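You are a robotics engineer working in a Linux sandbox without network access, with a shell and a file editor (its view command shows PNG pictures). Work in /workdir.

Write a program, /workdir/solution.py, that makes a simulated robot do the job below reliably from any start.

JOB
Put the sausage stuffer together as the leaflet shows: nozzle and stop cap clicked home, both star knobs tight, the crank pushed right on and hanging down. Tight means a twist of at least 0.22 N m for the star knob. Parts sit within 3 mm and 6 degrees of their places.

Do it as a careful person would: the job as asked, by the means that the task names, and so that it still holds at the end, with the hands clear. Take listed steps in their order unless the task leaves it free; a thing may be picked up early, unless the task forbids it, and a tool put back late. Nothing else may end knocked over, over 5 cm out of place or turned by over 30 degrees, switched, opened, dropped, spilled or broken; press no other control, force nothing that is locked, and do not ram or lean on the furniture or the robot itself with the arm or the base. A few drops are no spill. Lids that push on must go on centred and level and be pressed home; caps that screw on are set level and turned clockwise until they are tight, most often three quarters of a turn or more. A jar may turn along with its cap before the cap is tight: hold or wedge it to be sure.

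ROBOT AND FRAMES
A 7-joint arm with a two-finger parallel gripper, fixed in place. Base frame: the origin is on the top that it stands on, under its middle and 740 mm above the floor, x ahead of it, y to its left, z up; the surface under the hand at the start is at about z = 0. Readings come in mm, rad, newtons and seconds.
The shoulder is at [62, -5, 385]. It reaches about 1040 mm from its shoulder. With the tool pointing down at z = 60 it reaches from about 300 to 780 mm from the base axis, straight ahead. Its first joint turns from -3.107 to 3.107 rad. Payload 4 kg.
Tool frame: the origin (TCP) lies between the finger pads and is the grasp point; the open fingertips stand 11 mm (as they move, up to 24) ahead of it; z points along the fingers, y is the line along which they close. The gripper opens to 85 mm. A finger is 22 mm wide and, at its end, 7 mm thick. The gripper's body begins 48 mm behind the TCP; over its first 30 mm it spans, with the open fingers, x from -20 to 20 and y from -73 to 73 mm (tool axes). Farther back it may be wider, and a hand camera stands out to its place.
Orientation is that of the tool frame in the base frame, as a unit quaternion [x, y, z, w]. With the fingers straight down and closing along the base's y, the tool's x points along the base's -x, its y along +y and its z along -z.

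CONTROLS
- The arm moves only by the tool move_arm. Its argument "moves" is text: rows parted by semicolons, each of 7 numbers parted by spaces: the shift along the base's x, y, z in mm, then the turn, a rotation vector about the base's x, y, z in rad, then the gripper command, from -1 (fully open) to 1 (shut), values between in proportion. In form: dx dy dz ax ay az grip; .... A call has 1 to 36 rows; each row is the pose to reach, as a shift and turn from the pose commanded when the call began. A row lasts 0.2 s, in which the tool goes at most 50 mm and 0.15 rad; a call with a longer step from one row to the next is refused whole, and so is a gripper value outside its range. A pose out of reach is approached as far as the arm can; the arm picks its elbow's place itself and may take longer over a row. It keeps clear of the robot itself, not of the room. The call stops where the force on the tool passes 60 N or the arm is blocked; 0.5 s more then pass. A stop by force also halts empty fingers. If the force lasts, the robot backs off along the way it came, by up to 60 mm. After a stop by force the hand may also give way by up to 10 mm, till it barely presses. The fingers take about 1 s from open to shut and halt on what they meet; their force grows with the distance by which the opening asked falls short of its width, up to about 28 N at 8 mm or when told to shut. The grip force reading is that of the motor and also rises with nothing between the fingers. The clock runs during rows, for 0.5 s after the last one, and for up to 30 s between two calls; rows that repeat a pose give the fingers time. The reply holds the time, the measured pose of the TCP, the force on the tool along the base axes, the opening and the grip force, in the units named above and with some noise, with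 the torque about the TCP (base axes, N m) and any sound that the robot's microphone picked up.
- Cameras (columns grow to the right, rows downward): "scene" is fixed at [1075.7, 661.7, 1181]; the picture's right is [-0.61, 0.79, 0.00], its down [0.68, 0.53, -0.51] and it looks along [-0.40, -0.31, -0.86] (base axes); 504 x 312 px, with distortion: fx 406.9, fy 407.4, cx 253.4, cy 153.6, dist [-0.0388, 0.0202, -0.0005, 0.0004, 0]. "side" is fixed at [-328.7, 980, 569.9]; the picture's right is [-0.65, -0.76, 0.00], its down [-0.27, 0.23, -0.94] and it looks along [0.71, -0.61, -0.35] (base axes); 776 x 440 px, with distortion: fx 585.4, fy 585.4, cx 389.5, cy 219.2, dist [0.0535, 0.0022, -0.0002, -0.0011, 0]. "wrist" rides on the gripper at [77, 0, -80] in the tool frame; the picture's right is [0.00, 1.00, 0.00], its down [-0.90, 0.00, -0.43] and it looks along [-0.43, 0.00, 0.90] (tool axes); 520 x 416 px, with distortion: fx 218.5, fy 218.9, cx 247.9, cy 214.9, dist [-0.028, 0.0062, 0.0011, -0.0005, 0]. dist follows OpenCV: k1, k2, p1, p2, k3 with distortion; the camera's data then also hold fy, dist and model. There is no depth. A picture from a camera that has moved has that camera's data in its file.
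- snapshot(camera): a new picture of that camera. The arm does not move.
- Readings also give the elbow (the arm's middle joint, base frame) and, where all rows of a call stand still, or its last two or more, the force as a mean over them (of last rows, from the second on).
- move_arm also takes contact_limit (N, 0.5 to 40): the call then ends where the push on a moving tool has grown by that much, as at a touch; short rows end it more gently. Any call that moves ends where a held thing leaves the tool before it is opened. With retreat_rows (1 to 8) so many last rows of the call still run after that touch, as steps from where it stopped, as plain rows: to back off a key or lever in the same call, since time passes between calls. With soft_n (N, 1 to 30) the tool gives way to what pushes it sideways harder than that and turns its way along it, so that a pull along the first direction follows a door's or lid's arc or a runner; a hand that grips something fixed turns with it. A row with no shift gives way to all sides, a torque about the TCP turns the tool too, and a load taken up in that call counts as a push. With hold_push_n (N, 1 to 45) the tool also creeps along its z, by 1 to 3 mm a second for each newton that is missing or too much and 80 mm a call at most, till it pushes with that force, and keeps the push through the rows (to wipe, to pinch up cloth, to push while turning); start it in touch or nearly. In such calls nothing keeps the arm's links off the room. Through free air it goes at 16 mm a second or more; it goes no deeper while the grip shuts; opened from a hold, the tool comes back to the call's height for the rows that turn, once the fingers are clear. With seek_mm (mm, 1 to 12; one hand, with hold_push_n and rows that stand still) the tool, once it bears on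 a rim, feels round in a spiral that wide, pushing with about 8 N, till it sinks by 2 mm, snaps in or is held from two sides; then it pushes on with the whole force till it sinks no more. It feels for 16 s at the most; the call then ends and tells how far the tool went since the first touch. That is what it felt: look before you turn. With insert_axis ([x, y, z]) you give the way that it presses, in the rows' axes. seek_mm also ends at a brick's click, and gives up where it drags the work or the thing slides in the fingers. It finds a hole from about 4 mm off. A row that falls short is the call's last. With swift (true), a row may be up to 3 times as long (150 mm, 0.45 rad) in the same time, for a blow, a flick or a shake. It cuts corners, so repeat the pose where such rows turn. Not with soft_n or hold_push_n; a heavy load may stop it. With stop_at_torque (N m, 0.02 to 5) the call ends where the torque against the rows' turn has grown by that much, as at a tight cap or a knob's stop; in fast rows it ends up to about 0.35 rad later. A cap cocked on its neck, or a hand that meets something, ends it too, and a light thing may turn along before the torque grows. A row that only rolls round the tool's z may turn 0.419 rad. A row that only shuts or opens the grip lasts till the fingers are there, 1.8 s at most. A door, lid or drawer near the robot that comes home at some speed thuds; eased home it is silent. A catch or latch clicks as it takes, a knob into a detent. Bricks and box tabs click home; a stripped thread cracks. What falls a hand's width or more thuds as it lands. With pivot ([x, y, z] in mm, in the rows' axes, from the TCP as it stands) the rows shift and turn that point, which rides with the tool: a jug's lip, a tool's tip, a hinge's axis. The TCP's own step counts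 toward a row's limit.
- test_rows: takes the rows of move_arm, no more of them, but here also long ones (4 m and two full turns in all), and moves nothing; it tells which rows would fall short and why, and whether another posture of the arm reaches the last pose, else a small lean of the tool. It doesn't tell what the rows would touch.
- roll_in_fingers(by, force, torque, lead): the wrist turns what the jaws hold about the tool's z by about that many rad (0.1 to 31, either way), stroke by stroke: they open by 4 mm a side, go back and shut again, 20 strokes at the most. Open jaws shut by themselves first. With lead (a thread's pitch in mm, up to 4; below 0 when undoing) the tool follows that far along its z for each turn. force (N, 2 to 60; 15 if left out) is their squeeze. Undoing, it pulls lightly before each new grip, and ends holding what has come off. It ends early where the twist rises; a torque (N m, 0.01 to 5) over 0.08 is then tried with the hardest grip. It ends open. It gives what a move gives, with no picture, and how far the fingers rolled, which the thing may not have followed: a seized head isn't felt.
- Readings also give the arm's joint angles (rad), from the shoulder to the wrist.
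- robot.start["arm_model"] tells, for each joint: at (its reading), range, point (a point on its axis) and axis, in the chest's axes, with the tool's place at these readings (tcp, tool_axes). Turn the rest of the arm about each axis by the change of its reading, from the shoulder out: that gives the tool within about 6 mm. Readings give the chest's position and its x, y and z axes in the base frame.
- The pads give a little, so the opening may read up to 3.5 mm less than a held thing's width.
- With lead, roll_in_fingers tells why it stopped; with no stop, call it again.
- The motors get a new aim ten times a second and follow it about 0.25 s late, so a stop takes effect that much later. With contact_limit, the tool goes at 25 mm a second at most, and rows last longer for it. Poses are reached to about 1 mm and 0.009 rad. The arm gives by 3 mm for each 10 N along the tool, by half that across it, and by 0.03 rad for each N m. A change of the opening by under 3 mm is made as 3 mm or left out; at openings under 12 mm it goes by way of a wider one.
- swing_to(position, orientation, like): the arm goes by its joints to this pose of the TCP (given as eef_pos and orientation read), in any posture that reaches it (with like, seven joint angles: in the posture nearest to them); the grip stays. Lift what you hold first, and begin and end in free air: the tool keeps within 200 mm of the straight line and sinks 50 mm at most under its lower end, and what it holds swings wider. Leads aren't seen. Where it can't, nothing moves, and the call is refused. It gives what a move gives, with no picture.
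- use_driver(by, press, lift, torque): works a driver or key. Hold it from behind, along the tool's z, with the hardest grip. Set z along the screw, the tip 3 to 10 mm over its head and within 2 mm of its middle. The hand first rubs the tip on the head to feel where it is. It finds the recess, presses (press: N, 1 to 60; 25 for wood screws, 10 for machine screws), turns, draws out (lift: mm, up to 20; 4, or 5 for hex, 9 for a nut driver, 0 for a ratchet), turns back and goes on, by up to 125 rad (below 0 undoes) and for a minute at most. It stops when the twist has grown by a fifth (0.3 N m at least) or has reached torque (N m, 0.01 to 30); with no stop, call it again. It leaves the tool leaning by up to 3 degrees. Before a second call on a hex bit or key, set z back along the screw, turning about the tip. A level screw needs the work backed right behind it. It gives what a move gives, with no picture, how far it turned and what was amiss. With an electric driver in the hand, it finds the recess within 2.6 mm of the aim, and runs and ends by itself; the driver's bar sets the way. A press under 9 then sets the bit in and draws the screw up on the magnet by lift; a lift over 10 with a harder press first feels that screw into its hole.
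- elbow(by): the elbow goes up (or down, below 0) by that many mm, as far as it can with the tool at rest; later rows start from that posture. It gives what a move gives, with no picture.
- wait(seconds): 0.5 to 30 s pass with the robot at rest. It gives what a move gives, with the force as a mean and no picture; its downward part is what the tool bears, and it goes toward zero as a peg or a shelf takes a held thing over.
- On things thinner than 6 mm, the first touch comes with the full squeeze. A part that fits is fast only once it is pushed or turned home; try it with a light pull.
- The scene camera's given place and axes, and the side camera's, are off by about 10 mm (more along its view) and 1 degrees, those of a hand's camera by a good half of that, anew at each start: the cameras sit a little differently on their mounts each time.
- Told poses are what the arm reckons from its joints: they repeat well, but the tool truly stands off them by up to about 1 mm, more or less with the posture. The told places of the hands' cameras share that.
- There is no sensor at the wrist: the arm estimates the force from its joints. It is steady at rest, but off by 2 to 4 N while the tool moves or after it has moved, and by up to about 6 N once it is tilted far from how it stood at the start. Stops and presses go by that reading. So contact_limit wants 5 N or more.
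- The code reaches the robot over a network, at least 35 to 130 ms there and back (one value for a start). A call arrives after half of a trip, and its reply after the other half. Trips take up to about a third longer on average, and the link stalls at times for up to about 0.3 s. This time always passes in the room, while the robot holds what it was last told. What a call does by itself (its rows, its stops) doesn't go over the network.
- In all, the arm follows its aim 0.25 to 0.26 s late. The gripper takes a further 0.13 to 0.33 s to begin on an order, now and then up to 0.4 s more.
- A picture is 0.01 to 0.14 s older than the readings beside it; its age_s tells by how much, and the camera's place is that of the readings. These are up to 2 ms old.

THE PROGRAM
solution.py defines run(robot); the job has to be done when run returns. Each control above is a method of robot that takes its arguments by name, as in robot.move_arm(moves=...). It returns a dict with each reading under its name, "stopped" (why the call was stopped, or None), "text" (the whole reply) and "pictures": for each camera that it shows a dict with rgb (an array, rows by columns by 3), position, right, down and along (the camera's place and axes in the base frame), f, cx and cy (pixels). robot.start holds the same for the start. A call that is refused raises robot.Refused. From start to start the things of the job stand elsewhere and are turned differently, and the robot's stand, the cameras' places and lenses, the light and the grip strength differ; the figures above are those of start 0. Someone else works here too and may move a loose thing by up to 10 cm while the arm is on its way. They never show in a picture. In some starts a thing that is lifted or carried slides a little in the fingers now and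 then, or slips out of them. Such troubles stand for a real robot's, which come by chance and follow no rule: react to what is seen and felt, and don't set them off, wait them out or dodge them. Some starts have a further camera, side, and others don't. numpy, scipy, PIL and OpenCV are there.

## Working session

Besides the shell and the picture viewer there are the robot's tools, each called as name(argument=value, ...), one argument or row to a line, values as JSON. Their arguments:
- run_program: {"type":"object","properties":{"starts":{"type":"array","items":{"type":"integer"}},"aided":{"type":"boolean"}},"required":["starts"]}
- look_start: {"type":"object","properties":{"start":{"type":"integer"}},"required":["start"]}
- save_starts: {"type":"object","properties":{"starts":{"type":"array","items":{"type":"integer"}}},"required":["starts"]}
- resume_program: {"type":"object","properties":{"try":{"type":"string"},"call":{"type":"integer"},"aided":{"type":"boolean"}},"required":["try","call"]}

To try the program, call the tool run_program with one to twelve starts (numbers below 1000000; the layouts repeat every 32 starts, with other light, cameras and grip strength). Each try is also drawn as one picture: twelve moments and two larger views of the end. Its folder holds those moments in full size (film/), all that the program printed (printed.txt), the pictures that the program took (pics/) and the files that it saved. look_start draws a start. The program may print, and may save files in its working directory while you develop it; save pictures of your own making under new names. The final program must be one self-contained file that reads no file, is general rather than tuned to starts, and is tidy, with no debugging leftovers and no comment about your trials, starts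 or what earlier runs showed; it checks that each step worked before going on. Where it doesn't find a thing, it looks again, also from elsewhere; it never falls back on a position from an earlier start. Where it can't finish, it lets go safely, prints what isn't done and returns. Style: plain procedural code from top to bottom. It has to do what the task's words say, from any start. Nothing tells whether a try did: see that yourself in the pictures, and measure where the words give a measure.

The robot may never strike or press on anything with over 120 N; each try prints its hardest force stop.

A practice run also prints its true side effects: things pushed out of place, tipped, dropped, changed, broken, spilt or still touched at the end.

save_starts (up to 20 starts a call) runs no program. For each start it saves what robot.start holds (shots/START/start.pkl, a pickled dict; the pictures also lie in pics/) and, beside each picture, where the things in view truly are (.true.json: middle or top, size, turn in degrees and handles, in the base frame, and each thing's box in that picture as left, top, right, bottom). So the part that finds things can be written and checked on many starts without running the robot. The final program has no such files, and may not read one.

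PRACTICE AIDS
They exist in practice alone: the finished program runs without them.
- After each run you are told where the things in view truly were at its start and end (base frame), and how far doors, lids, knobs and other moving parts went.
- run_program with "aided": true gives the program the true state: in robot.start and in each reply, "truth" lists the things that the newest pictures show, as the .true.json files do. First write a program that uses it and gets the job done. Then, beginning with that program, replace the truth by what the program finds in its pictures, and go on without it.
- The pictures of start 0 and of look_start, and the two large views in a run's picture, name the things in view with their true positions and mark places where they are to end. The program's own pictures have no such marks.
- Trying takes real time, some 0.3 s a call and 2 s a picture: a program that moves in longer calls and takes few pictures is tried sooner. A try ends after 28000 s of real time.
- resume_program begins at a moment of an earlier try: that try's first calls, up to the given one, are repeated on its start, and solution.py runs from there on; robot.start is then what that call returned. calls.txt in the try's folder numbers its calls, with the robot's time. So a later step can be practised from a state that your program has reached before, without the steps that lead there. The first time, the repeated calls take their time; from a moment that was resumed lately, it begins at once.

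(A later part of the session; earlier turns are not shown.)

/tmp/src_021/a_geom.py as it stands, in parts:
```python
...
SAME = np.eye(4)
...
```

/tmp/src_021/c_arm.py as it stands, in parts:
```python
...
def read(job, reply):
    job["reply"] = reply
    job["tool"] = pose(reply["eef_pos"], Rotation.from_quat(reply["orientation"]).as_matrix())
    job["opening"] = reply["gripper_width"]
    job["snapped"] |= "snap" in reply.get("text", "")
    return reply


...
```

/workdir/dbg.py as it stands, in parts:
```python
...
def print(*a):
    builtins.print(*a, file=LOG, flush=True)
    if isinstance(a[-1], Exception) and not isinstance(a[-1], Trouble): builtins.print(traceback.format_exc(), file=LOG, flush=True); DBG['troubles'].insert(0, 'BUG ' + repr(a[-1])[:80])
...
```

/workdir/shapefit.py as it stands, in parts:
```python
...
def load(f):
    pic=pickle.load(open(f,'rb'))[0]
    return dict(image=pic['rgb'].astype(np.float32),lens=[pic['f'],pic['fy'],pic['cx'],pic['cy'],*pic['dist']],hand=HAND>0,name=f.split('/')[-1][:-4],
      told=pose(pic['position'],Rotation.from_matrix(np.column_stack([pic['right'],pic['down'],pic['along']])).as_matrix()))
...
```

```bash
cd /workdir && ls runs/ | tail -15 && cat dbg.py && cat build.py && cat mon.py && grep -n "" runs/021_start100/log.txt | sed -n 1,90p | cut -c1-220
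```

```text
020_start7
020_start73
020_start78
021_start100
021_start101
021_start104
021_start105
021_start106
021_start107
021_start109
021_start111
021_start96
021_start97
021_start98
021_start99


# ======================= debugging harness (not part of the final program) =======================
import pickle, time, re, traceback, base64, zlib
import builtins
LOG = open('log.txt', 'w')
def print(*a):
    builtins.print(*a, file=LOG, flush=True)
    if isinstance(a[-1], Exception) and not isinstance(a[-1], Trouble): builtins.print(traceback.format_exc(), file=LOG, flush=True); DBG['troubles'].insert(0, 'BUG ' + repr(a[-1])[:80])
np.set_printoptions(precision=1, suppress=True, linewidth=200)
DBG = {'calls': 0, 'job': None, 'n': 0, 'truth': None, 't0': time.time(), 'troubles': []}
_Trouble_init = Trouble.__init__
Trouble.__init__ = lambda s, m: (DBG['troubles'].append(m), _Trouble_init(s, m))[1]
def six(v): return '[%.1f %.1f %.1f | %.1f %.1f %.1f]' % (*v[:3], *np.degrees(v[3:]))
class Spy:
    def __init__(s, r): s.r, s.start, s.Refused = r, r.start, r.Refused
    def __getattr__(s, name):
        def call(**k):
            DBG['calls'] += 1
            rep = getattr(s.r, name)(**k)
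            if name == 'roll_in_fingers' and 'fingers rolled' not in rep: print('KEYS', list(rep)); rep['fingers rolled'] = float(re.search(r'rolled: (\S+)', rep['text'])[1])
            if rep.get('truth'): DBG['truth'] = rep['truth']
            if 'eef_pos' in rep:
                opts = {a: b for a, b in k.items() if a not in ('moves', 'seconds', 'position', 'orientation', 'like', 'insert_axis')}
                known = ('time_s', 'eef_pos', 'orientation', 'wrist_', 'gripper_', 'joint', 'elbow', 'chest', 'mean')
                extra = ' / '.join(l for l in rep['text'].split('\n') if l.strip() and not l.startswith(known)).replace("the force on the tool changed by as much as was asked; the commanded pose now lies on the row's line, as far along as the tool got", 'TOUCH')
                if (opts and 'contact_limit' not in opts) or rep['stopped'] or extra or VERBOSE:
                    print('   #%d %s %s t=%.0f F=%s M=%s w=%.1f %s' % (DBG['calls'], name, opts, rep['time_s'], np.array(rep['wrist_force']), np.round(rep['wrist_torque'], 2).tolist(), rep['gripper_width'], extra[:330]))
            return rep
        return call
VERBOSE = SKIP = False
def save_overlay(view, items, tag):
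    sc = 2; im = cv2.resize(view['image'][:, :, ::-1].clip(0, 255).astype(np.uint8), None, fx=sc, fy=sc, interpolation=cv2.INTER_CUBIC)
    for k, (shape, T) in enumerate(items):
        C = inv(view['camera']) @ T; idx = outline_points(shape, C, view, np.zeros((0, 3, 3)))
        for u in (project(view, apply(C, shape['points'][idx])) + .5) * sc - .5: cv2.circle(im, (int(u[0] * 16), int(u[1] * 16)), 8, [(0, 255, 0), (0, 255, 255), (255, 0, 255)][k % 3], -1, cv2.LINE_AA, 4)
    cv2.putText(im, '%d %s' % (view.get('n', 0), tag), (5, 25), 0, .8, (0, 255, 255), 2)
    cv2.imwrite('o%03d_%s.jpg' % (view.get('n', 0), tag.replace(' ', '_')), im)
def wrap(name, after=None, before=None):
    if name not in globals(): return
    f = globals()[name]
    def g(*a, **k):
        state = before(*a, **k) if before else None
        r = f(*a, **k)
        if after: after(r, state, *a, **k)
        return r
    g.__name__ = name; globals()[name] = g
def slim(job): return {k: v for k, v in job.items() if k not in ('robot', 'reply', 'survey')}
def a_pic(view, st, job):
    DBG['n'] += 1; view['n'] = DBG['n']
    pickle.dump(({**view, 'image': view['image'].astype(np.uint8)}, slim(job), DBG['truth']), open('p%03d.pkl' % DBG['n'], 'wb'))
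wrap('take_picture', a_pic)
_fit_pose = fit_pose
def fit_pose(*a, **k):
    r = _fit_pose(*a, **k); DBG['fit'] = r; return r
_colour_match = colour_match
def colour_match(*a, **k):
    r = _colour_match(*a, **k); DBG['match'] = r; return r
def a_refine(r, st, job, name, view, T, leeway, reaches, frame=None):
    import sys
    who = sys._getframe(2).f_code.co_name; F, sup = DBG['fit']
    if who == 'look_over' and r is not None: return
    fr = shift(*T[:3, 3]) if frame is None else frame
    print('  %s %s pic %d %s sup %.2f col %.2f %s w=%.1f' % (who, name, view['n'], 'ok' if r is not None else 'BAD', sup, DBG['match'][0], six(step_between(SAME, inv(fr) @ F @ inv(T) @ fr)), job['opening']))
    save_overlay(view, [(shape_of(name), F)], who + ' ' + name)
wrap('refine', a_refine)
def a_stuffer(r, st, job, view, name):
    B = job['things']['base']; print('  stuffer pic %d sup %.2f %s' % (view['n'], DBG['fit'][1], (r @ B - B)[:3, 3]))
wrap('stuffer_offset', a_stuffer)
def a_seat(r, st, job, name): print('  SEAT', name, 'gap %.1f' % r, 'snapped' * job['snapped'])
wrap('look_at_seat', a_seat)
def a_sight(r, st, job, name, views, middle, reach, leeway):
    if len(views) < 8 or not r or r[0][0] < .2:
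        print('  sightings', name, 'pic', views[-1]['n'], ['%.2f %s tip %.0f' % (m, apply(inv(job['things']['base']), c).round(), np.degrees(np.arccos(T[2, 2]))) for m, T, c in r[:3]])
        if r and reach < 200:
            for v in views: save_overlay(v, [(shape_of(name), r[0][1])], 'close ' + name)
wrap('sightings', a_sight)
def a_travel(r, st, job, T):
    q = np.array(job['reply']['joint angles']); d = q - posture(job, T)[0]
    e = job['reply']['elbow'] - elbow_at(job, T)
    if norm(e) > 35 or norm(step_between(job['tool'], T)[:3]) > 1.5: print('  travel #%d elbow %s q=%s off %s' % (DBG['calls'], e, np.round(q, 2).tolist(), six(step_between(T, job['tool']))))
wrap('travel', a_travel)
def a_plan(p, st, job, name):
    print(' plan', name, p and 'cost %.1f lean %.0f>%.0f width %.0f opening %.0f' % (p['cost'], *[np.degrees(angle_between((T @ p['grasp'])[:3, 2], -Z)) for T in (job['things'][name], p.get('to', job['things'][name]))], p['width'], p['opening']), 'to tip %.0f' % np.degrees(np.arccos(np.clip(p['to'][2, 2], -1, 1))) if p and 'to' in p else '')
wrap('plan_fitting', a_plan); wrap('plan_moving', a_plan); wrap('plan_pressing', a_plan); wrap('plan_clearing', a_plan)
def a_gap(r, st, job, Q, *a, **k): print('    -> part at', six(step_between(SAME, inv(Q) @ job['tool'] @ job['in hand'])))
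wrap('slide', a_gap); wrap('press', a_gap)
def b_step(job, name, *a):
    print('== %s (call %d, %.0f s real)' % (name, DBG['calls'], time.time() - DBG['t0']))
    pickle.dump((DBG['calls'], DBG['n'], slim(job), [{**v, 'image': v['image'].astype(np.uint8), 'colours': None} for v in job['survey']]), open('state_%s_%d.pkl' % (name.replace(' ', ''), DBG['calls']), 'wb'))
wrap('fit', None, b_step); wrap('tighten', None, b_step)
if RESUME:
    _fit, _tighten = fit, tighten
    def survey(job): pass
    def fit(job, name): name in job['done'] or _fit(job, name)
    def tighten(job, name): DBG['skip'] or _tighten(job, name)
_start_job = start_job
def start_job(robot):
    if RESUME:
        DBG['calls'], DBG['n'], job, views = pickle.loads(zlib.decompress(base64.b64decode(RESUME)))
        for v in views: v['image'] = cv2.imdecode(v['image'], 1).astype(np.float32); del v['colours']
        job.update(robot=robot, survey=views); DBG['skip'] = 'cap' in job['done'] or SKIP
    else: job = _start_job(robot)
    DBG['job'] = job
    return job
_run = run
def run(robot):
    try: _run(Spy(robot))
    except Exception as e:
        print(traceback.format_exc()); builtins.print(repr(e))
    builtins.print('done:', DBG['job']['done'][-1:], 'troubles', len(DBG['troubles']), list(dict.fromkeys(DBG['troubles']))[:4], 'sim %.0f s' % DBG['job']['reply']['time_s'])
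    builtins.print('calls', DBG['calls'], 'pictures', DBG['n'], 'real %.0f s' % (time.time() - DBG['t0']))
import sys,glob,pickle,zlib,base64,cv2
s=''.join(open(f).read() for f in sorted(glob.glob('src/*.py')))
a=sys.argv[1:]
if a and a[0]!='final':
    res=None
    for x in a:
        if x.endswith('.pkl'):
            c,n,job,views=pickle.load(open(x,'rb')); print('resume at call',c)
            for v in views: v['image']=cv2.imencode('.jpg',v['image'])[1]; v['hand']=v['hand']
            res=base64.b64encode(zlib.compress(pickle.dumps((c,n,job,views))))
    s+='\nRESUME=%r\n'%res+open('dbg.py').read()+''.join(open(x).read() for x in a if x.endswith('.py'))
open('solution.py','w').write(s); compile(s,'solution.py','exec')
import sys,glob,cv2,pickle,numpy as np
ims=[]; W=int(sys.argv[2]); cols=int(sys.argv[3]); run=sys.argv[1]; st='*'
for a in sys.argv[4:]:
    if ':' in a: st,a=a.split(':')
    d=glob.glob('runs/%s_start%s'%(run,st))[0]; crop=None
    if a.endswith('c'): a=a[:-1]; crop=1
    if a[0]=='p':
        im=cv2.resize(pickle.load(open(d+'/p%03d.pkl'%int(a[1:]),'rb'))[0]['image'][:,:,::-1].copy(),None,fx=2,fy=2,interpolation=cv2.INTER_CUBIC); L=[im]
    else: L=[cv2.imread(f) for f in sorted(glob.glob(d+'/o%03d_*.jpg'%int(a)))]
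    for im in L:
        if crop: im=im[330:770,222:772].copy()
        im=cv2.resize(im,(W,int(W*.8)),interpolation=cv2.INTER_AREA if not crop else cv2.INTER_CUBIC); cv2.putText(im,'%s:%s'%(st,a),(5,int(W*.8)-8),0,.6,(0,255,255),2); ims.append(im)
while len(ims)%cols: ims.append(ims[0]*0)
cv2.imwrite('v/a.png',np.vstack([np.hstack(ims[i:i+cols]) for i in range(0,len(ims),cols)]))
1:  sightings rest pic 8 ['0.17 [ 156. -184.    6.] tip 0']
2:== nozzle (call 60, 261 s real)
3: plan nozzle cost 0.4 lean 0>0 width 20 opening 42 to tip 90
4:  approach nozzle pic 10 ok sup 0.52 col 0.85 [-0.1 -0.2 0.2 | -0.1 0.1 0.1] w=41.5
5:  look_in_hand nozzle pic 11 ok sup 0.54 col 0.47 [-0.2 -0.1 0.2 | 0.0 0.3 0.1] w=20.5
6:  look_in_hand nozzle pic 12 ok sup 0.60 col 0.70 [-0.0 0.8 0.3 | -0.2 -0.3 0.4] w=20.5
7:  stuffer pic 12 sup 0.00 [0. 0. 0.]
8:    -> part at [0.1 0.4 14.6 | -0.4 -0.0 0.2]
9:   #94 move_arm {'hold_push_n': 10} t=167 F=[ 7.2 -6.8 -0.5] M=[0.16, -0.04, -0.16] w=20.5 
10:    -> part at [0.2 0.4 8.2 | -0.6 -0.1 0.3]
11:   #95 move_arm {'hold_push_n': 26} t=169 F=[ 20.7 -16.1  -5. ] M=[-0.32, -0.1, -0.14] w=20.5 heard: snap
12:    -> part at [0.3 0.2 -1.0 | -1.7 -0.6 0.6]
13:   #96 move_arm {'hold_push_n': 2} t=172 F=[2.3 0.  1.5] M=[-0.14, 0.14, -0.15] w=20.5 
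14:    -> part at [0.2 0.6 -0.9 | -0.1 -0.1 0.1]
15:  stuffer pic 13 sup 0.43 [-0.3  0.4  0.2]
16:  look_at_seat nozzle pic 13 ok sup 0.54 col 0.93 [-0.0 1.0 0.3 | 0.4 0.1 -0.0] w=31.9
17:  SEAT nozzle gap 0.3 snapped
18:== pin (call 101, 378 s real)
19: plan pin None 
20: plan pin cost 6.3 lean 28>28 width 22 opening 44 to tip 90
21:  approach pin pic 15 ok sup 0.47 col 0.97 [-1.5 0.4 -0.1 | -0.0 -0.0 -1.7] w=44.0
22:  look_in_hand pin pic 16 BAD sup 0.10 col 0.90 [0.5 0.1 0.1 | 0.1 1.7 0.3] w=20.1
23:  look_in_hand pin pic 16 ok sup 0.25 col 0.88 [-1.4 -0.6 -2.5 | 5.2 20.1 6.0] w=20.1
24:   #126 move_arm {} t=257 F=[-1.7 -1.2 -0.6] M=[-0.14, -0.28, -0.18] w=20.1 stops so far: 1, the hardest at 77 N / stopped in row 10: the force on the tool passed its limit at 77 N (the readings are from after the sto
25:   #127 move_arm {} t=259 F=[-0.5 -1.9  2.2] M=[-0.19, -0.17, -0.13] w=20.1 stops so far: 1, the hardest at 77 N
26:Trouble: the arm did not get through
27:   #128 wait {} t=262 F=[-0.6 -1.5  2.7] M=[-0.27, -0.18, -0.06] w=20.1 stops so far: 1, the hardest at 77 N
28:   #129 move_arm {'contact_limit': 6} t=297 F=[ 2.4 -1.   0.3] M=[-0.21, 0.11, 0.14] w=20.1 stops so far: 1, the hardest at 77 N / stopped in row 12: TOUCH
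29:   #130 move_arm {} t=298 F=[ 0.8 -0.1  2.6] M=[-0.46, -0.03, 0.03] w=38.8 stops so far: 1, the hardest at 77 N
30:   #131 wait {} t=299 F=[ 0.8 -0.1  2.5] M=[-0.46, -0.04, 0.04] w=38.8 stops so far: 1, the hardest at 77 N
31:   #132 move_arm {} t=301 F=[-0.7  0.7  1.6] M=[-0.25, -0.19, -0.22] w=38.8 stops so far: 1, the hardest at 77 N
32:== pin (call 132, 648 s real)
33:   #133 move_arm {} t=303 F=[-0.7 -0.5  2.1] M=[-0.26, -0.29, -0.25] w=38.8 stops so far: 1, the hardest at 77 N
34:   #134 move_arm {} t=304 F=[-0.3 -1.6  1.7] M=[0.07, -0.22, -0.29] w=38.8 stops so far: 1, the hardest at 77 N
35:   #135 move_arm {} t=306 F=[ 1.1 -1.7  0.3] M=[0.24, 0.17, -0.13] w=38.8 stops so far: 1, the hardest at 77 N
36:   #136 move_arm {} t=308 F=[ 1.   0.2 -0.9] M=[-0.15, 0.06, -0.21] w=38.8 stops so far: 1, the hardest at 77 N
37:   #137 wait {} t=309 F=[ 1.1  0.2 -0.9] M=[-0.15, 0.06, -0.21] w=38.8 stops so far: 1, the hardest at 77 N
38:  look_over pin pic 17 BAD sup 0.01 col 0.00 [-0.9 0.0 0.0 | -0.0 0.0 -0.8] w=38.8
39:   #139 move_arm {} t=311 F=[ 0.  -0.3  0.7] M=[-0.03, 0.13, -0.15] w=38.8 stops so far: 1, the hardest at 77 N
40:   #140 move_arm {} t=312 F=[ 0.1  0.1 -0.6] M=[-0.03, -0.01, -0.11] w=38.8 stops so far: 1, the hardest at 77 N
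41:   #141 move_arm {} t=314 F=[-0.3  1.1  2. ] M=[-0.36, 0.08, -0.12] w=38.8 stops so far: 1, the hardest at 77 N
42:   #142 move_arm {} t=315 F=[-0.4 -0.5  0.9] M=[-0.08, -0.05, 0.02] w=38.8 stops so far: 1, the hardest at 77 N
43:   #143 wait {} t=316 F=[-0.3 -0.5  0.8] M=[-0.07, -0.05, 0.02] w=38.8 stops so far: 1, the hardest at 77 N
44:   #145 move_arm {} t=318 F=[ 0.7  0.6 -0.5] M=[-0.14, -0.09, -0.19] w=38.8 stops so far: 1, the hardest at 77 N
45:   #146 move_arm {} t=319 F=[ 0.6 -2.   2. ] M=[0.08, 0.12, -0.09] w=38.8 stops so far: 1, the hardest at 77 N
46:   #147 move_arm {} t=320 F=[ 1.7 -0.8 -1.7] M=[-0.02, 0.06, -0.07] w=38.8 stops so far: 1, the hardest at 77 N
47:   #148 move_arm {} t=322 F=[ 0.9 -2.3  0.1] M=[0.2, 0.02, -0.11] w=38.8 stops so far: 1, the hardest at 77 N
48:   #149 wait {} t=323 F=[ 0.9 -2.4  0.1] M=[0.19, 0.02, -0.11] w=38.8 stops so far: 1, the hardest at 77 N
49:   #151 move_arm {} t=325 F=[ 0.1 -1.1 -1. ] M=[0.12, -0.2, -0.03] w=38.8 stops so far: 1, the hardest at 77 N
50:   #152 move_arm {} t=326 F=[ 0.9 -0.4 -0.5] M=[0.1, 0.15, -0.12] w=38.8 stops so far: 1, the hardest at 77 N
51:   #153 swing_to {} t=327 F=[-0.3  0.9  0.6] M=[0.03, -0.01, 0.01] w=38.8 stops so far: 1, the hardest at 77 N
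52:   #154 move_arm {} t=329 F=[ 0.  -0.9 -0.7] M=[0.11, 0.04, -0.12] w=38.8 stops so far: 1, the hardest at 77 N
53:   #155 move_arm {} t=330 F=[ 1.1 -0.5  0.5] M=[0.06, 0.12, -0.18] w=38.8 stops so far: 1, the hardest at 77 N
54:   #156 wait {} t=331 F=[ 1.1 -0.5  0.4] M=[0.05, 0.11, -0.18] w=38.8 stops so far: 1, the hardest at 77 N
55:  sightings pin pic 20 ['0.49 [-236.  -27.    7.] tip 93', '0.46 [-237.  -27.    7.] tip 87', '0.44 [-236.  -27.    8.] tip 99']
56:   #158 move_arm {} t=339 F=[0.9 1.  0.3] M=[-0.12, 0.17, -0.16] w=38.8 stops so far: 1, the hardest at 77 N
57:   #159 move_arm {} t=341 F=[-0.6 -0.5  0.5] M=[0.06, 0.09, -0.04] w=38.8 stops so far: 1, the hardest at 77 N
58:   #160 move_arm {} t=344 F=[0.  0.5 0.5] M=[-0.1, -0.09, -0.13] w=38.8 stops so far: 1, the hardest at 77 N
59:   #161 swing_to {} t=345 F=[1.6 0.1 0.2] M=[-0.05, 0.14, 0.1] w=38.8 stops so far: 1, the hardest at 77 N
60:   #162 move_arm {} t=348 F=[ 0.8 -0.7  2.1] M=[-0.19, -0.01, -0.05] w=38.8 stops so far: 1, the hardest at 77 N
61:   #163 wait {} t=349 F=[ 0.9 -0.7  2.3] M=[-0.21, -0.01, -0.06] w=38.8 stops so far: 1, the hardest at 77 N
62:   #165 move_arm {} t=350 F=[-0.3  0.6  0. ] M=[-0.09, -0.05, -0.27] w=38.8 stops so far: 1, the hardest at 77 N
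63:   #166 move_arm {} t=352 F=[ 1.5 -1.5  0.7] M=[0.18, 0.14, 0.05] w=38.8 stops so far: 1, the hardest at 77 N
64:   #167 move_arm {} t=353 F=[-2.1  0.3  0.6] M=[-0.02, -0.26, -0.13] w=38.8 stops so far: 1, the hardest at 77 N
65:   #168 move_arm {} t=354 F=[ 0.1 -2.3  1.4] M=[0.36, -0.02, -0.09] w=38.8 stops so far: 1, the hardest at 77 N
66:   #169 wait {} t=355 F=[ 0.2 -2.7  1.5] M=[0.4, -0.01, -0.11] w=38.8 stops so far: 1, the hardest at 77 N
67:   #171 move_arm {} t=357 F=[1.1 0.8 0.8] M=[-0.02, 0.13, -0.04] w=38.8 stops so far: 1, the hardest at 77 N
68:   #172 move_arm {} t=358 F=[ 0.9  0.7 -0.1] M=[-0.04, 0.15, -0.02] w=38.8 stops so far: 1, the hardest at 77 N
69:   #173 move_arm {} t=359 F=[ 1.4  0.7 -1. ] M=[-0.12, 0.12, -0.2] w=38.8 stops so far: 1, the hardest at 77 N
70:   #174 move_arm {} t=361 F=[ 1.5 -0.1 -2.3] M=[-0.25, 0.09, -0.26] w=38.8 stops so far: 1, the hardest at 77 N
71:   #175 move_arm {} t=362 F=[-0.2  0.4  0.6] M=[0.01, -0.12, -0.05] w=38.8 stops so far: 1, the hardest at 77 N
72:   #176 wait {} t=363 F=[-0.3  0.3  0.6] M=[0.01, -0.11, -0.06] w=38.8 stops so far: 1, the hardest at 77 N
73:  sightings pin pic 23 ['0.45 [-236.  -27.    8.] tip 92', '0.42 [-236.  -27.    8.] tip 91', '0.38 [-236.  -27.    8.] tip 92']
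74:  look_over piston pic 17 BAD sup 0.12 col 0.76 [2.8 2.4 -0.0 | 0.0 0.0 -0.2] w=38.8
75:   #178 move_arm {} t=371 F=[ 1.5 -0.2  0.2] M=[0.0, 0.22, -0.45] w=38.8 stops so far: 1, the hardest at 77 N
76:   #179 move_arm {} t=373 F=[ 1.8  0.9 -0.8] M=[-0.1, 0.24, -0.18] w=38.8 stops so far: 1, the hardest at 77 N
77:   #180 move_arm {} t=376 F=[-0.1 -0.5  1.2] M=[0.12, -0.02, 0.07] w=38.8 stops so far: 1, the hardest at 77 N
78:   #181 swing_to {} t=377 F=[-1.5  0.7  0.7] M=[-0.21, -0.24, -0.03] w=38.8 stops so far: 1, the hardest at 77 N
79:   #182 move_arm {} t=379 F=[-0.7  0.2 -0.6] M=[-0.08, -0.09, -0.24] w=38.8 stops so far: 1, the hardest at 77 N
80:   #183 wait {} t=380 F=[-0.8  0.1 -0.5] M=[-0.08, -0.1, -0.25] w=38.8 stops so far: 1, the hardest at 77 N
81:   #185 move_arm {} t=382 F=[ 0.5 -1.3  0.4] M=[-0.07, 0.16, -0.11] w=38.8 stops so far: 1, the hardest at 77 N
82:   #186 move_arm {} t=383 F=[-0.7 -1.4  0.6] M=[0.04, -0.32, 0.02] w=38.8 stops so far: 1, the hardest at 77 N
83:   #187 move_arm {} t=385 F=[ 0.8 -1.9  0.7] M=[0.11, 0.03, -0.09] w=38.8 stops so far: 1, the hardest at 77 N
84:   #188 move_arm {} t=386 F=[ 2.1 -0.4  0.7] M=[-0.12, 0.16, -0.04] w=38.8 stops so far: 1, the hardest at 77 N
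85:   #189 wait {} t=387 F=[ 2.  -0.5  0.7] M=[-0.1, 0.15, -0.04] w=38.8 stops so far: 1, the hardest at 77 N
86:   #191 move_arm {} t=389 F=[ 0.8 -1.9 -0.7] M=[0.26, 0.12, -0.08] w=38.8 stops so far: 1, the hardest at 77 N
87:   #192 move_arm {} t=390 F=[ 0.3 -0.3  0.2] M=[0.08, -0.13, -0.12] w=38.8 stops so far: 1, the hardest at 77 N
88:   #193 move_arm {} t=391 F=[ 1.4 -1.1  0.1] M=[0.18, 0.2, -0.2] w=38.8 stops so far: 1, the hardest at 77 N
89:   #194 move_arm {} t=393 F=[0.6 0.4 1.1] M=[0.03, 0.1, 0.13] w=38.8 stops so far: 1, the hardest at 77 N
90:   #195 wait {} t=394 F=[0.6 0.5 1.1] M=[0.02, 0.1, 0.13] w=38.8 stops so far: 1, the hardest at 77 N
```

```bash
cd /workdir && python3 mon.py 021 600 2 100:p14 100:15 100:16 && sed -n 120,130p runs/021_start100/calls.txt | cut -c1-900; grep -n "stopped in row 10" runs/021_start100/log.txt | head -1 | cut -c1-500; ls runs/021_start100/film | head -20
```

```text
120 217.9 s wait
121 217.9 s snapshot
122 250.7 s move_arm
123 252.0 s move_arm
124 253.4 s move_arm
125 254.8 s move_arm
126 257.3 s move_arm
127 259.2 s move_arm
128 261.8 s wait
129 296.7 s move_arm
130 298.1 s move_arm
24:   #126 move_arm {} t=257 F=[-1.7 -1.2 -0.6] M=[-0.14, -0.28, -0.18] w=20.1 stops so far: 1, the hardest at 77 N / stopped in row 10: the force on the tool passed its limit at 77 N (the readings are from after the stop); the commanded pose is now the measured one
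00_0s.png
01_35s.png
02_70s.png
03_143s.png
04_213s.png
05_371s.png
06_461s.png
07_633s.png
08_913s.png
09_1210s.png
10_1432s.png
11_1604s.png
```

View /workdir/v/a.png

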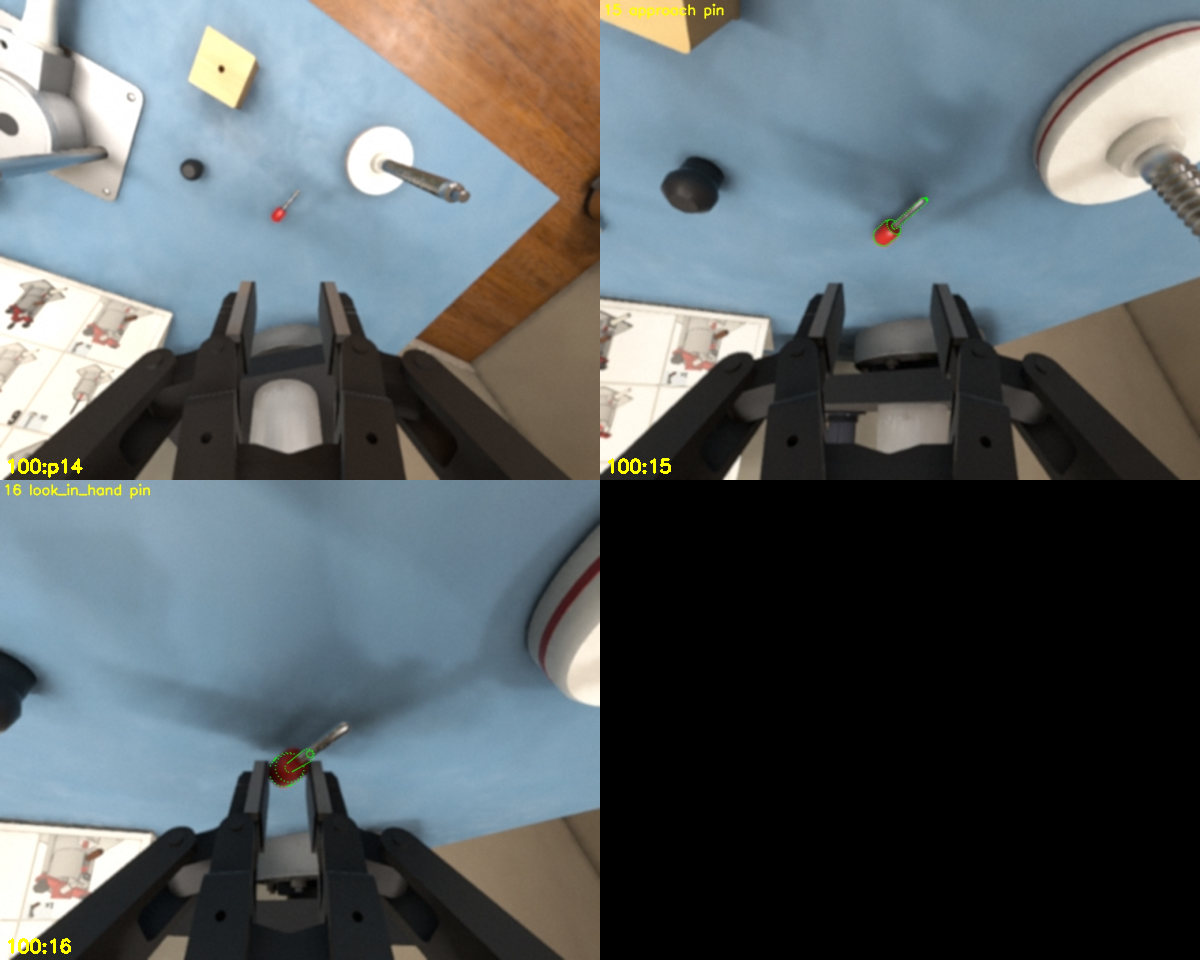

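```bash
cd /workdir && cat > /tmp/t20.py <<'E'
import sys,glob,pickle,numpy as np
exec(''.join(open(f).read() for f in sorted(glob.glob('/tmp/src_021/*.py'))))
np.set_printoptions(precision=1,suppress=True,linewidth=200)
for n in (9,14,15,16,17,24,26):
    v,job,truth=pickle.load(open('runs/021_start100/p%03d.pkl'%n,'rb'))
    print(n,'tool',job['tool'][:3,3],'piston',job['things'].get('piston',SAME)[:3,3],'pin',job['things'].get('pin',SAME)[:3,3])
    print('   ',[(t['name'],t.get('middle',t.get('top'))) for t in truth if any(k in t['name'] for k in ('piston','pin','cap'))] if isinstance(truth,list) else truth)
print(job['barred'])
E
python3 /tmp/t20.py 2>&1 | cut -c1-400; sed -n 91,130p runs/021_start100/log.txt | grep -v "stops so far" | cut -c1-200; grep -v "stops so far" runs/021_start100/log.txt | sed -n 30,50p | cut -c1-200
```

```text
9 tool [702.7 152.2 270.1] piston [ 339.1 -196.3   -0.6] pin [310.2 -65.1   7.2]
    [('locking pin', None), ('stuffer piston', None), ('round stop cap', None), ('pin block', None)]
14 tool [333.8 -75.7 252.6] piston [ 339.1 -196.3   -0.6] pin [310.2 -65.1   7.2]
    [('locking pin', None), ('stuffer piston', None), ('round stop cap', None), ('pin block', None)]
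15 tool [341.  -72.1  90.5] piston [ 339.1 -196.3   -0.6] pin [310.2 -65.1   7.2]
    [('locking pin', None), ('stuffer piston', None), ('round stop cap', None), ('pin block', None)]
16 tool [309.1 -59.3  41. ] piston [ 339.1 -196.3   -0.6] pin [308.7 -64.7   7.1]
    [('locking pin', None), ('stuffer piston', None), ('round stop cap', None), ('pin block', None)]
17 tool [355.4 -71.4 352.7] piston [ 339.1 -196.3   -0.6] pin [334.1 -59.6 106.8]
    [('locking pin', None), ('stuffer piston', None), ('round stop cap', None), ('pin block', None)]
24 tool [ 315.1 -297.8  286.5] piston [0. 0. 0.] pin [340.4  -6.5   7.7]
    [('locking pin', None), ('stuffer piston', None), ('round stop cap', None), ('pin block', None)]
26 tool [ 425.9 -109.6  279.2] piston [0. 0. 0.] pin [340.4  -6.5   7.7]
    [('locking pin', None), ('stuffer piston', None), ('round stop cap', None), ('pin block', None)]
[array([[  0.1,  -1. ,  -0.1, 332.7],
       [ -0.7,  -0.2,   0.7, -55.1],
       [ -0.7,   0. ,  -0.7,  38.5],
       [  0. ,   0. ,   0. ,   1. ]])]
  sightings piston pic 26 ['0.44 [-362. -146.   39.] tip 0', '0.14 [-73. -58.  41.] tip 8', '0.10 [-488.   83.   34.] tip 108']
  sightings piston pic 29 ['0.43 [-362. -146.   39.] tip 0']
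 plan pin None 
 plan pin cost 5.5 lean 26>28 width 15 opening 37 to tip 90
  approach pin pic 30 ok sup 0.54 col 0.93 [-0.2 -0.7 0.0 | -0.0 0.0 3.3] w=35.6
  look_in_hand pin pic 31 ok sup 0.38 col 0.93 [-0.4 0.1 -0.5 | -0.3 -1.5 -0.1] w=14.9
  sightings piston pic 26 ['0.44 [-362. -146.   39.] tip 0', '0.14 [-73. -58.  41.] tip 8', '0.10 [-488.   83.   34.] tip 108']
  sightings piston pic 29 ['0.43 [-362. -146.   39.] tip 0']
 plan pin None 
 plan pin cost 5.5 lean 26>28 width 15 opening 37 to tip 90
  approach pin pic 30 ok sup 0.54 col 0.93 [-0.2 -0.7 0.0 | -0.0 0.0 3.3] w=35.6
  look_in_hand pin pic 31 ok sup 0.38 col 0.93 [-0.4 0.1 -0.5 | -0.3 -1.5 -0.1] w=14.9
  look_in_hand pin pic 32 ok sup 0.40 col 0.90 [0.3 -0.2 -0.1 | 0.9 -0.2 1.2] w=14.9
 plan pin cost 3.5 lean 35>55 width 15 opening 37 to tip 0
  approach pin pic 34 ok sup 0.48 col 0.95 [-0.5 2.2 -0.0 | 0.0 0.0 -0.2] w=36.9
  look_in_hand pin pic 35 ok sup 0.35 col 0.91 [0.3 0.2 -0.2 | -0.3 -1.4 -0.0] w=14.9
  look_in_hand pin pic 36 ok sup 0.56 col 0.98 [-0.6 -0.2 -1.0 | 0.9 3.2 0.6] w=14.9
  stuffer pic 36 sup 0.50 [ 0.6 -1.2 -0. ]
    -> part at [-0.0 0.0 7.6 | -0.1 0.2 -0.1]
  stuffer pic 37 sup 0.45 [ 0.6 -1.1  0. ]
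  look_at_seat pin pic 37 ok sup 0.62 col 0.84 [-0.0 -0.3 -3.1 | -0.1 -0.0 0.0] w=25.7
  SEAT pin gap 0.7 
== barrel (call 287, 964 s real)
 plan barrel cost 0.1 lean 7>7 width 7 opening 29 to tip 0
  approach barrel pic 39 ok sup 0.60 col 0.00 [-0.6 -0.3 0.2 | 0.0 -0.1 -0.1] w=28.8
  look_in_hand barrel pic 40 ok sup 0.51 col 0.00 [-0.6 -0.9 -0.8 | 0.6 0.0 1.1] w=7.1
  look_in_hand barrel pic 41 ok sup 0.57 col 0.00 [-0.5 0.3 0.1 | -0.0 -0.3 0.2] w=7.1
```

```bash
cd /workdir; for f in runs/0{18,19,20,21}_start*/log.txt; do grep -A1 "look_in_hand.*BAD" $f | grep -v "^--" | grep look_in_hand | awk -v f=$f '{split(f,a,"/"); $1=""; print a[2] $0}' ; done | cut -c1-130 | head -80; echo; cat runs/0{18,20,21}_start*/log.txt | grep "look_in_hand.* ok" | awk '{for(i=1;i<=NF;i++) if($i=="sup"){ if ($(i+1)<0.36) print}}' | cut -c1-130 | head -40
```

```text
018_start11 pin pic 34 BAD sup 0.17 col 0.87 [3.0 0.2 0.1 | -0.8 2.2 0.8] w=14.8
018_start11 pin pic 34 ok sup 0.54 col 0.87 [2.0 0.9 2.1 | -10.1 -0.9 14.1] w=14.8
018_start13 cap pic 13 BAD sup 0.22 col 0.93 [-2.6 -0.0 -1.1 | -0.1 -0.7 0.0] w=26.0
018_start13 cap pic 13 ok sup 0.40 col 0.92 [1.9 0.2 -5.2 | -5.7 -4.1 -0.6] w=26.0
018_start13 pin pic 33 BAD sup 0.14 col 0.93 [-2.9 -0.7 -0.5 | 0.7 0.3 -1.0] w=15.2
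018_start13 pin pic 33 BAD sup 0.17 col 0.87 [-5.2 -1.1 -0.2 | 2.3 11.8 -0.9] w=15.2
018_start4 pin pic 16 BAD sup 0.16 col 0.91 [-1.0 0.2 0.1 | -0.3 1.5 0.3] w=14.8
018_start4 pin pic 16 BAD sup 0.21 col 0.88 [-1.4 1.5 -0.7 | -1.8 3.6 2.4] w=14.8
018_start4 pin pic 17 BAD sup 0.17 col 0.92 [1.6 -0.3 0.3 | 0.3 3.6 -0.2] w=14.8
018_start4 pin pic 17 ok sup 0.48 col 0.93 [2.0 0.2 -0.8 | -8.0 1.2 -14.0] w=14.8
019_start36 crank pic 21 BAD sup 0.59 col 0.32 [0.7 0.6 0.0 | -0.0 -0.4 0.3] w=22.1
019_start36 crank pic 21 BAD sup 0.59 col 0.33 [0.7 0.6 0.1 | 0.1 -0.4 0.4] w=22.1
019_start36 barrel pic 113 BAD sup 0.21 col 0.56 [0.2 5.1 1.8 | 1.6 2.8 0.2] w=7.7
019_start36 barrel pic 113 ok sup 0.30 col 0.56 [-2.4 0.3 -1.9 | 13.7 24.7 4.0] w=7.7
019_start38 barrel pic 114 BAD sup 0.11 col 0.00 [3.4 2.2 -1.1 | -1.3 -4.4 2.6] w=8.5
019_start38 barrel pic 114 BAD sup 0.20 col 0.00 [-3.3 -2.6 -10.0 | -11.4 2.3 4.6] w=8.5
019_start38 barrel pic 115 ok sup 0.38 col 0.00 [2.5 -1.9 -1.5 | -5.7 -7.5 5.3] w=8.1
021_start100 pin pic 16 BAD sup 0.10 col 0.90 [0.5 0.1 0.1 | 0.1 1.7 0.3] w=20.1
021_start100 pin pic 16 ok sup 0.25 col 0.88 [-1.4 -0.6 -2.5 | 5.2 20.1 6.0] w=20.1
021_start109 pin pic 20 BAD sup 0.16 col 0.92 [-1.6 0.4 -0.7 | -0.4 -0.0 0.6] w=20.0
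021_start109 pin pic 20 BAD sup 0.16 col 0.83 [1.5 1.2 -4.4 | -2.7 -0.7 -0.6] w=20.0
021_start109 pin pic 21 BAD sup 0.15 col 0.88 [-2.5 -0.1 -0.3 | 0.3 0.8 0.4] w=20.0
021_start109 pin pic 21 ok sup 0.34 col 0.79 [-1.2 0.9 0.4 | 1.0 19.1 4.2] w=20.0
021_start98 piston pic 44 BAD sup 0.29 col 0.00 [0.4 -0.0 -0.2 | -0.0 -4.1 0.4] w=13.7
021_start98 piston pic 44 BAD sup 0.30 col 0.00 [-1.4 -0.2 -1.7 | -0.4 -4.5 0.5] w=13.7
021_start98 piston pic 45 BAD sup 0.24 col 0.21 [-0.1 -0.3 0.6 | 0.2 -1.3 0.1] w=13.7
021_start98 piston pic 45 BAD sup 0.35 col 0.21 [-14.3 -2.7 4.9 | -0.2 -9.1 1.0] w=13.7
021_start98 piston pic 92 BAD sup 0.26 col 0.52 [-1.3 -0.2 -0.5 | -0.0 -0.6 -0.4] w=14.0
021_start98 piston pic 92 ok sup 0.34 col 0.54 [12.3 -1.8 10.0 | 2.6 -27.9 0.9] w=14.0
021_start98 piston pic 93 BAD sup 0.29 col 0.48 [0.2 0.5 -0.6 | -0.9 0.2 0.6] w=14.0
021_start98 piston pic 93 ok sup 0.35 col 0.45 [-1.3 1.4 -3.6 | -2.9 9.7 -1.6] w=14.0
021_start98 piston pic 102 BAD sup 0.32 col 0.41 [-1.4 -0.6 -0.6 | 0.7 1.1 0.1] w=13.7
021_start98 piston pic 102 BAD sup 0.32 col 0.38 [0.9 -0.6 6.8 | 1.4 -4.4 -0.3] w=13.7
021_start98 piston pic 103 ok sup 0.44 col 0.65 [0.5 -0.4 -2.4 | 0.6 0.7 0.1] w=13.7

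  look_in_hand barrel pic 51 ok sup 0.35 col 0.00 [-0.0 -1.0 -0.4 | 0.2 0.2 -0.1] w=7.1
  look_in_hand cap pic 92 ok sup 0.34 col 0.91 [-0.3 0.3 -0.3 | -0.5 -0.5 -0.0] w=26.5
  look_in_hand barrel pic 26 ok sup 0.35 col 0.00 [-0.2 -0.5 -0.7 | 1.2 -0.1 0.0] w=7.3
  look_in_hand pin pic 12 ok sup 0.35 col 0.94 [-0.4 0.0 -0.7 | 0.2 -1.6 0.8] w=15.2
  look_in_hand pin pic 25 ok sup 0.34 col 0.95 [-0.5 0.0 -0.4 | 0.1 -0.7 0.2] w=15.2
  look_in_hand pin pic 34 ok sup 0.34 col 0.84 [-0.5 0.0 -0.4 | 0.0 0.3 0.2] w=14.7
  look_in_hand cap pic 86 ok sup 0.33 col 0.91 [0.4 0.2 -0.2 | -0.2 -0.8 -0.0] w=26.9
  look_in_hand cap pic 87 ok sup 0.28 col 0.88 [-5.2 0.1 -1.9 | -0.2 -1.6 0.0] w=26.0
  look_in_hand barrel pic 25 ok sup 0.31 col 0.00 [0.3 1.4 -0.5 | -0.8 0.0 -0.2] w=7.2
  look_in_hand pin pic 16 ok sup 0.33 col 0.77 [0.1 0.3 -0.5 | -0.3 0.8 0.3] w=14.8
  look_in_hand pin pic 22 ok sup 0.35 col 0.76 [-0.1 -0.0 -0.3 | 0.2 2.7 -0.1] w=14.8
  look_in_hand knob 1 pic 42 ok sup 0.33 col 0.88 [-0.5 -0.0 0.2 | -0.0 0.2 0.1] w=37.6
  look_in_hand knob 1 pic 55 ok sup 0.32 col 0.91 [0.3 -0.0 0.5 | 0.9 -0.2 -2.6] w=37.5
  look_in_hand pin pic 16 ok sup 0.25 col 0.88 [-1.4 -0.6 -2.5 | 5.2 20.1 6.0] w=20.1
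  look_in_hand pin pic 35 ok sup 0.35 col 0.91 [0.3 0.2 -0.2 | -0.3 -1.4 -0.0] w=14.9
  look_in_hand pin pic 27 ok sup 0.35 col 0.80 [0.5 0.1 0.1 | 0.1 0.1 1.1] w=14.7
  look_in_hand knob 1 pic 48 ok sup 0.33 col 0.93 [-0.2 -0.4 -0.4 | 0.2 -0.3 -0.1] w=37.6
  look_in_hand pin pic 21 ok sup 0.35 col 0.81 [-0.8 -0.1 -0.1 | 0.1 -0.0 2.8] w=14.7
  look_in_hand pin pic 22 ok sup 0.31 col 0.97 [-0.9 0.0 -0.4 | -0.1 0.3 -0.1] w=14.7
  look_in_hand pin pic 51 ok sup 0.33 col 0.90 [0.4 0.1 -0.1 | -0.8 -0.9 1.3] w=14.7
  look_in_hand pin pic 21 ok sup 0.34 col 0.79 [-1.2 0.9 0.4 | 1.0 19.1 4.2] w=20.0
  look_in_hand pin pic 40 ok sup 0.34 col 0.91 [0.1 0.1 -0.0 | -0.5 0.1 -0.3] w=14.7
  look_in_hand barrel pic 45 ok sup 0.35 col 0.00 [-0.1 -0.8 -0.1 | 1.0 -0.0 0.5] w=7.2
  look_in_hand piston pic 92 ok sup 0.34 col 0.54 [12.3 -1.8 10.0 | 2.6 -27.9 0.9] w=14.0
  look_in_hand piston pic 93 ok sup 0.35 col 0.45 [-1.3 1.4 -3.6 | -2.9 9.7 -1.6] w=14.0
```

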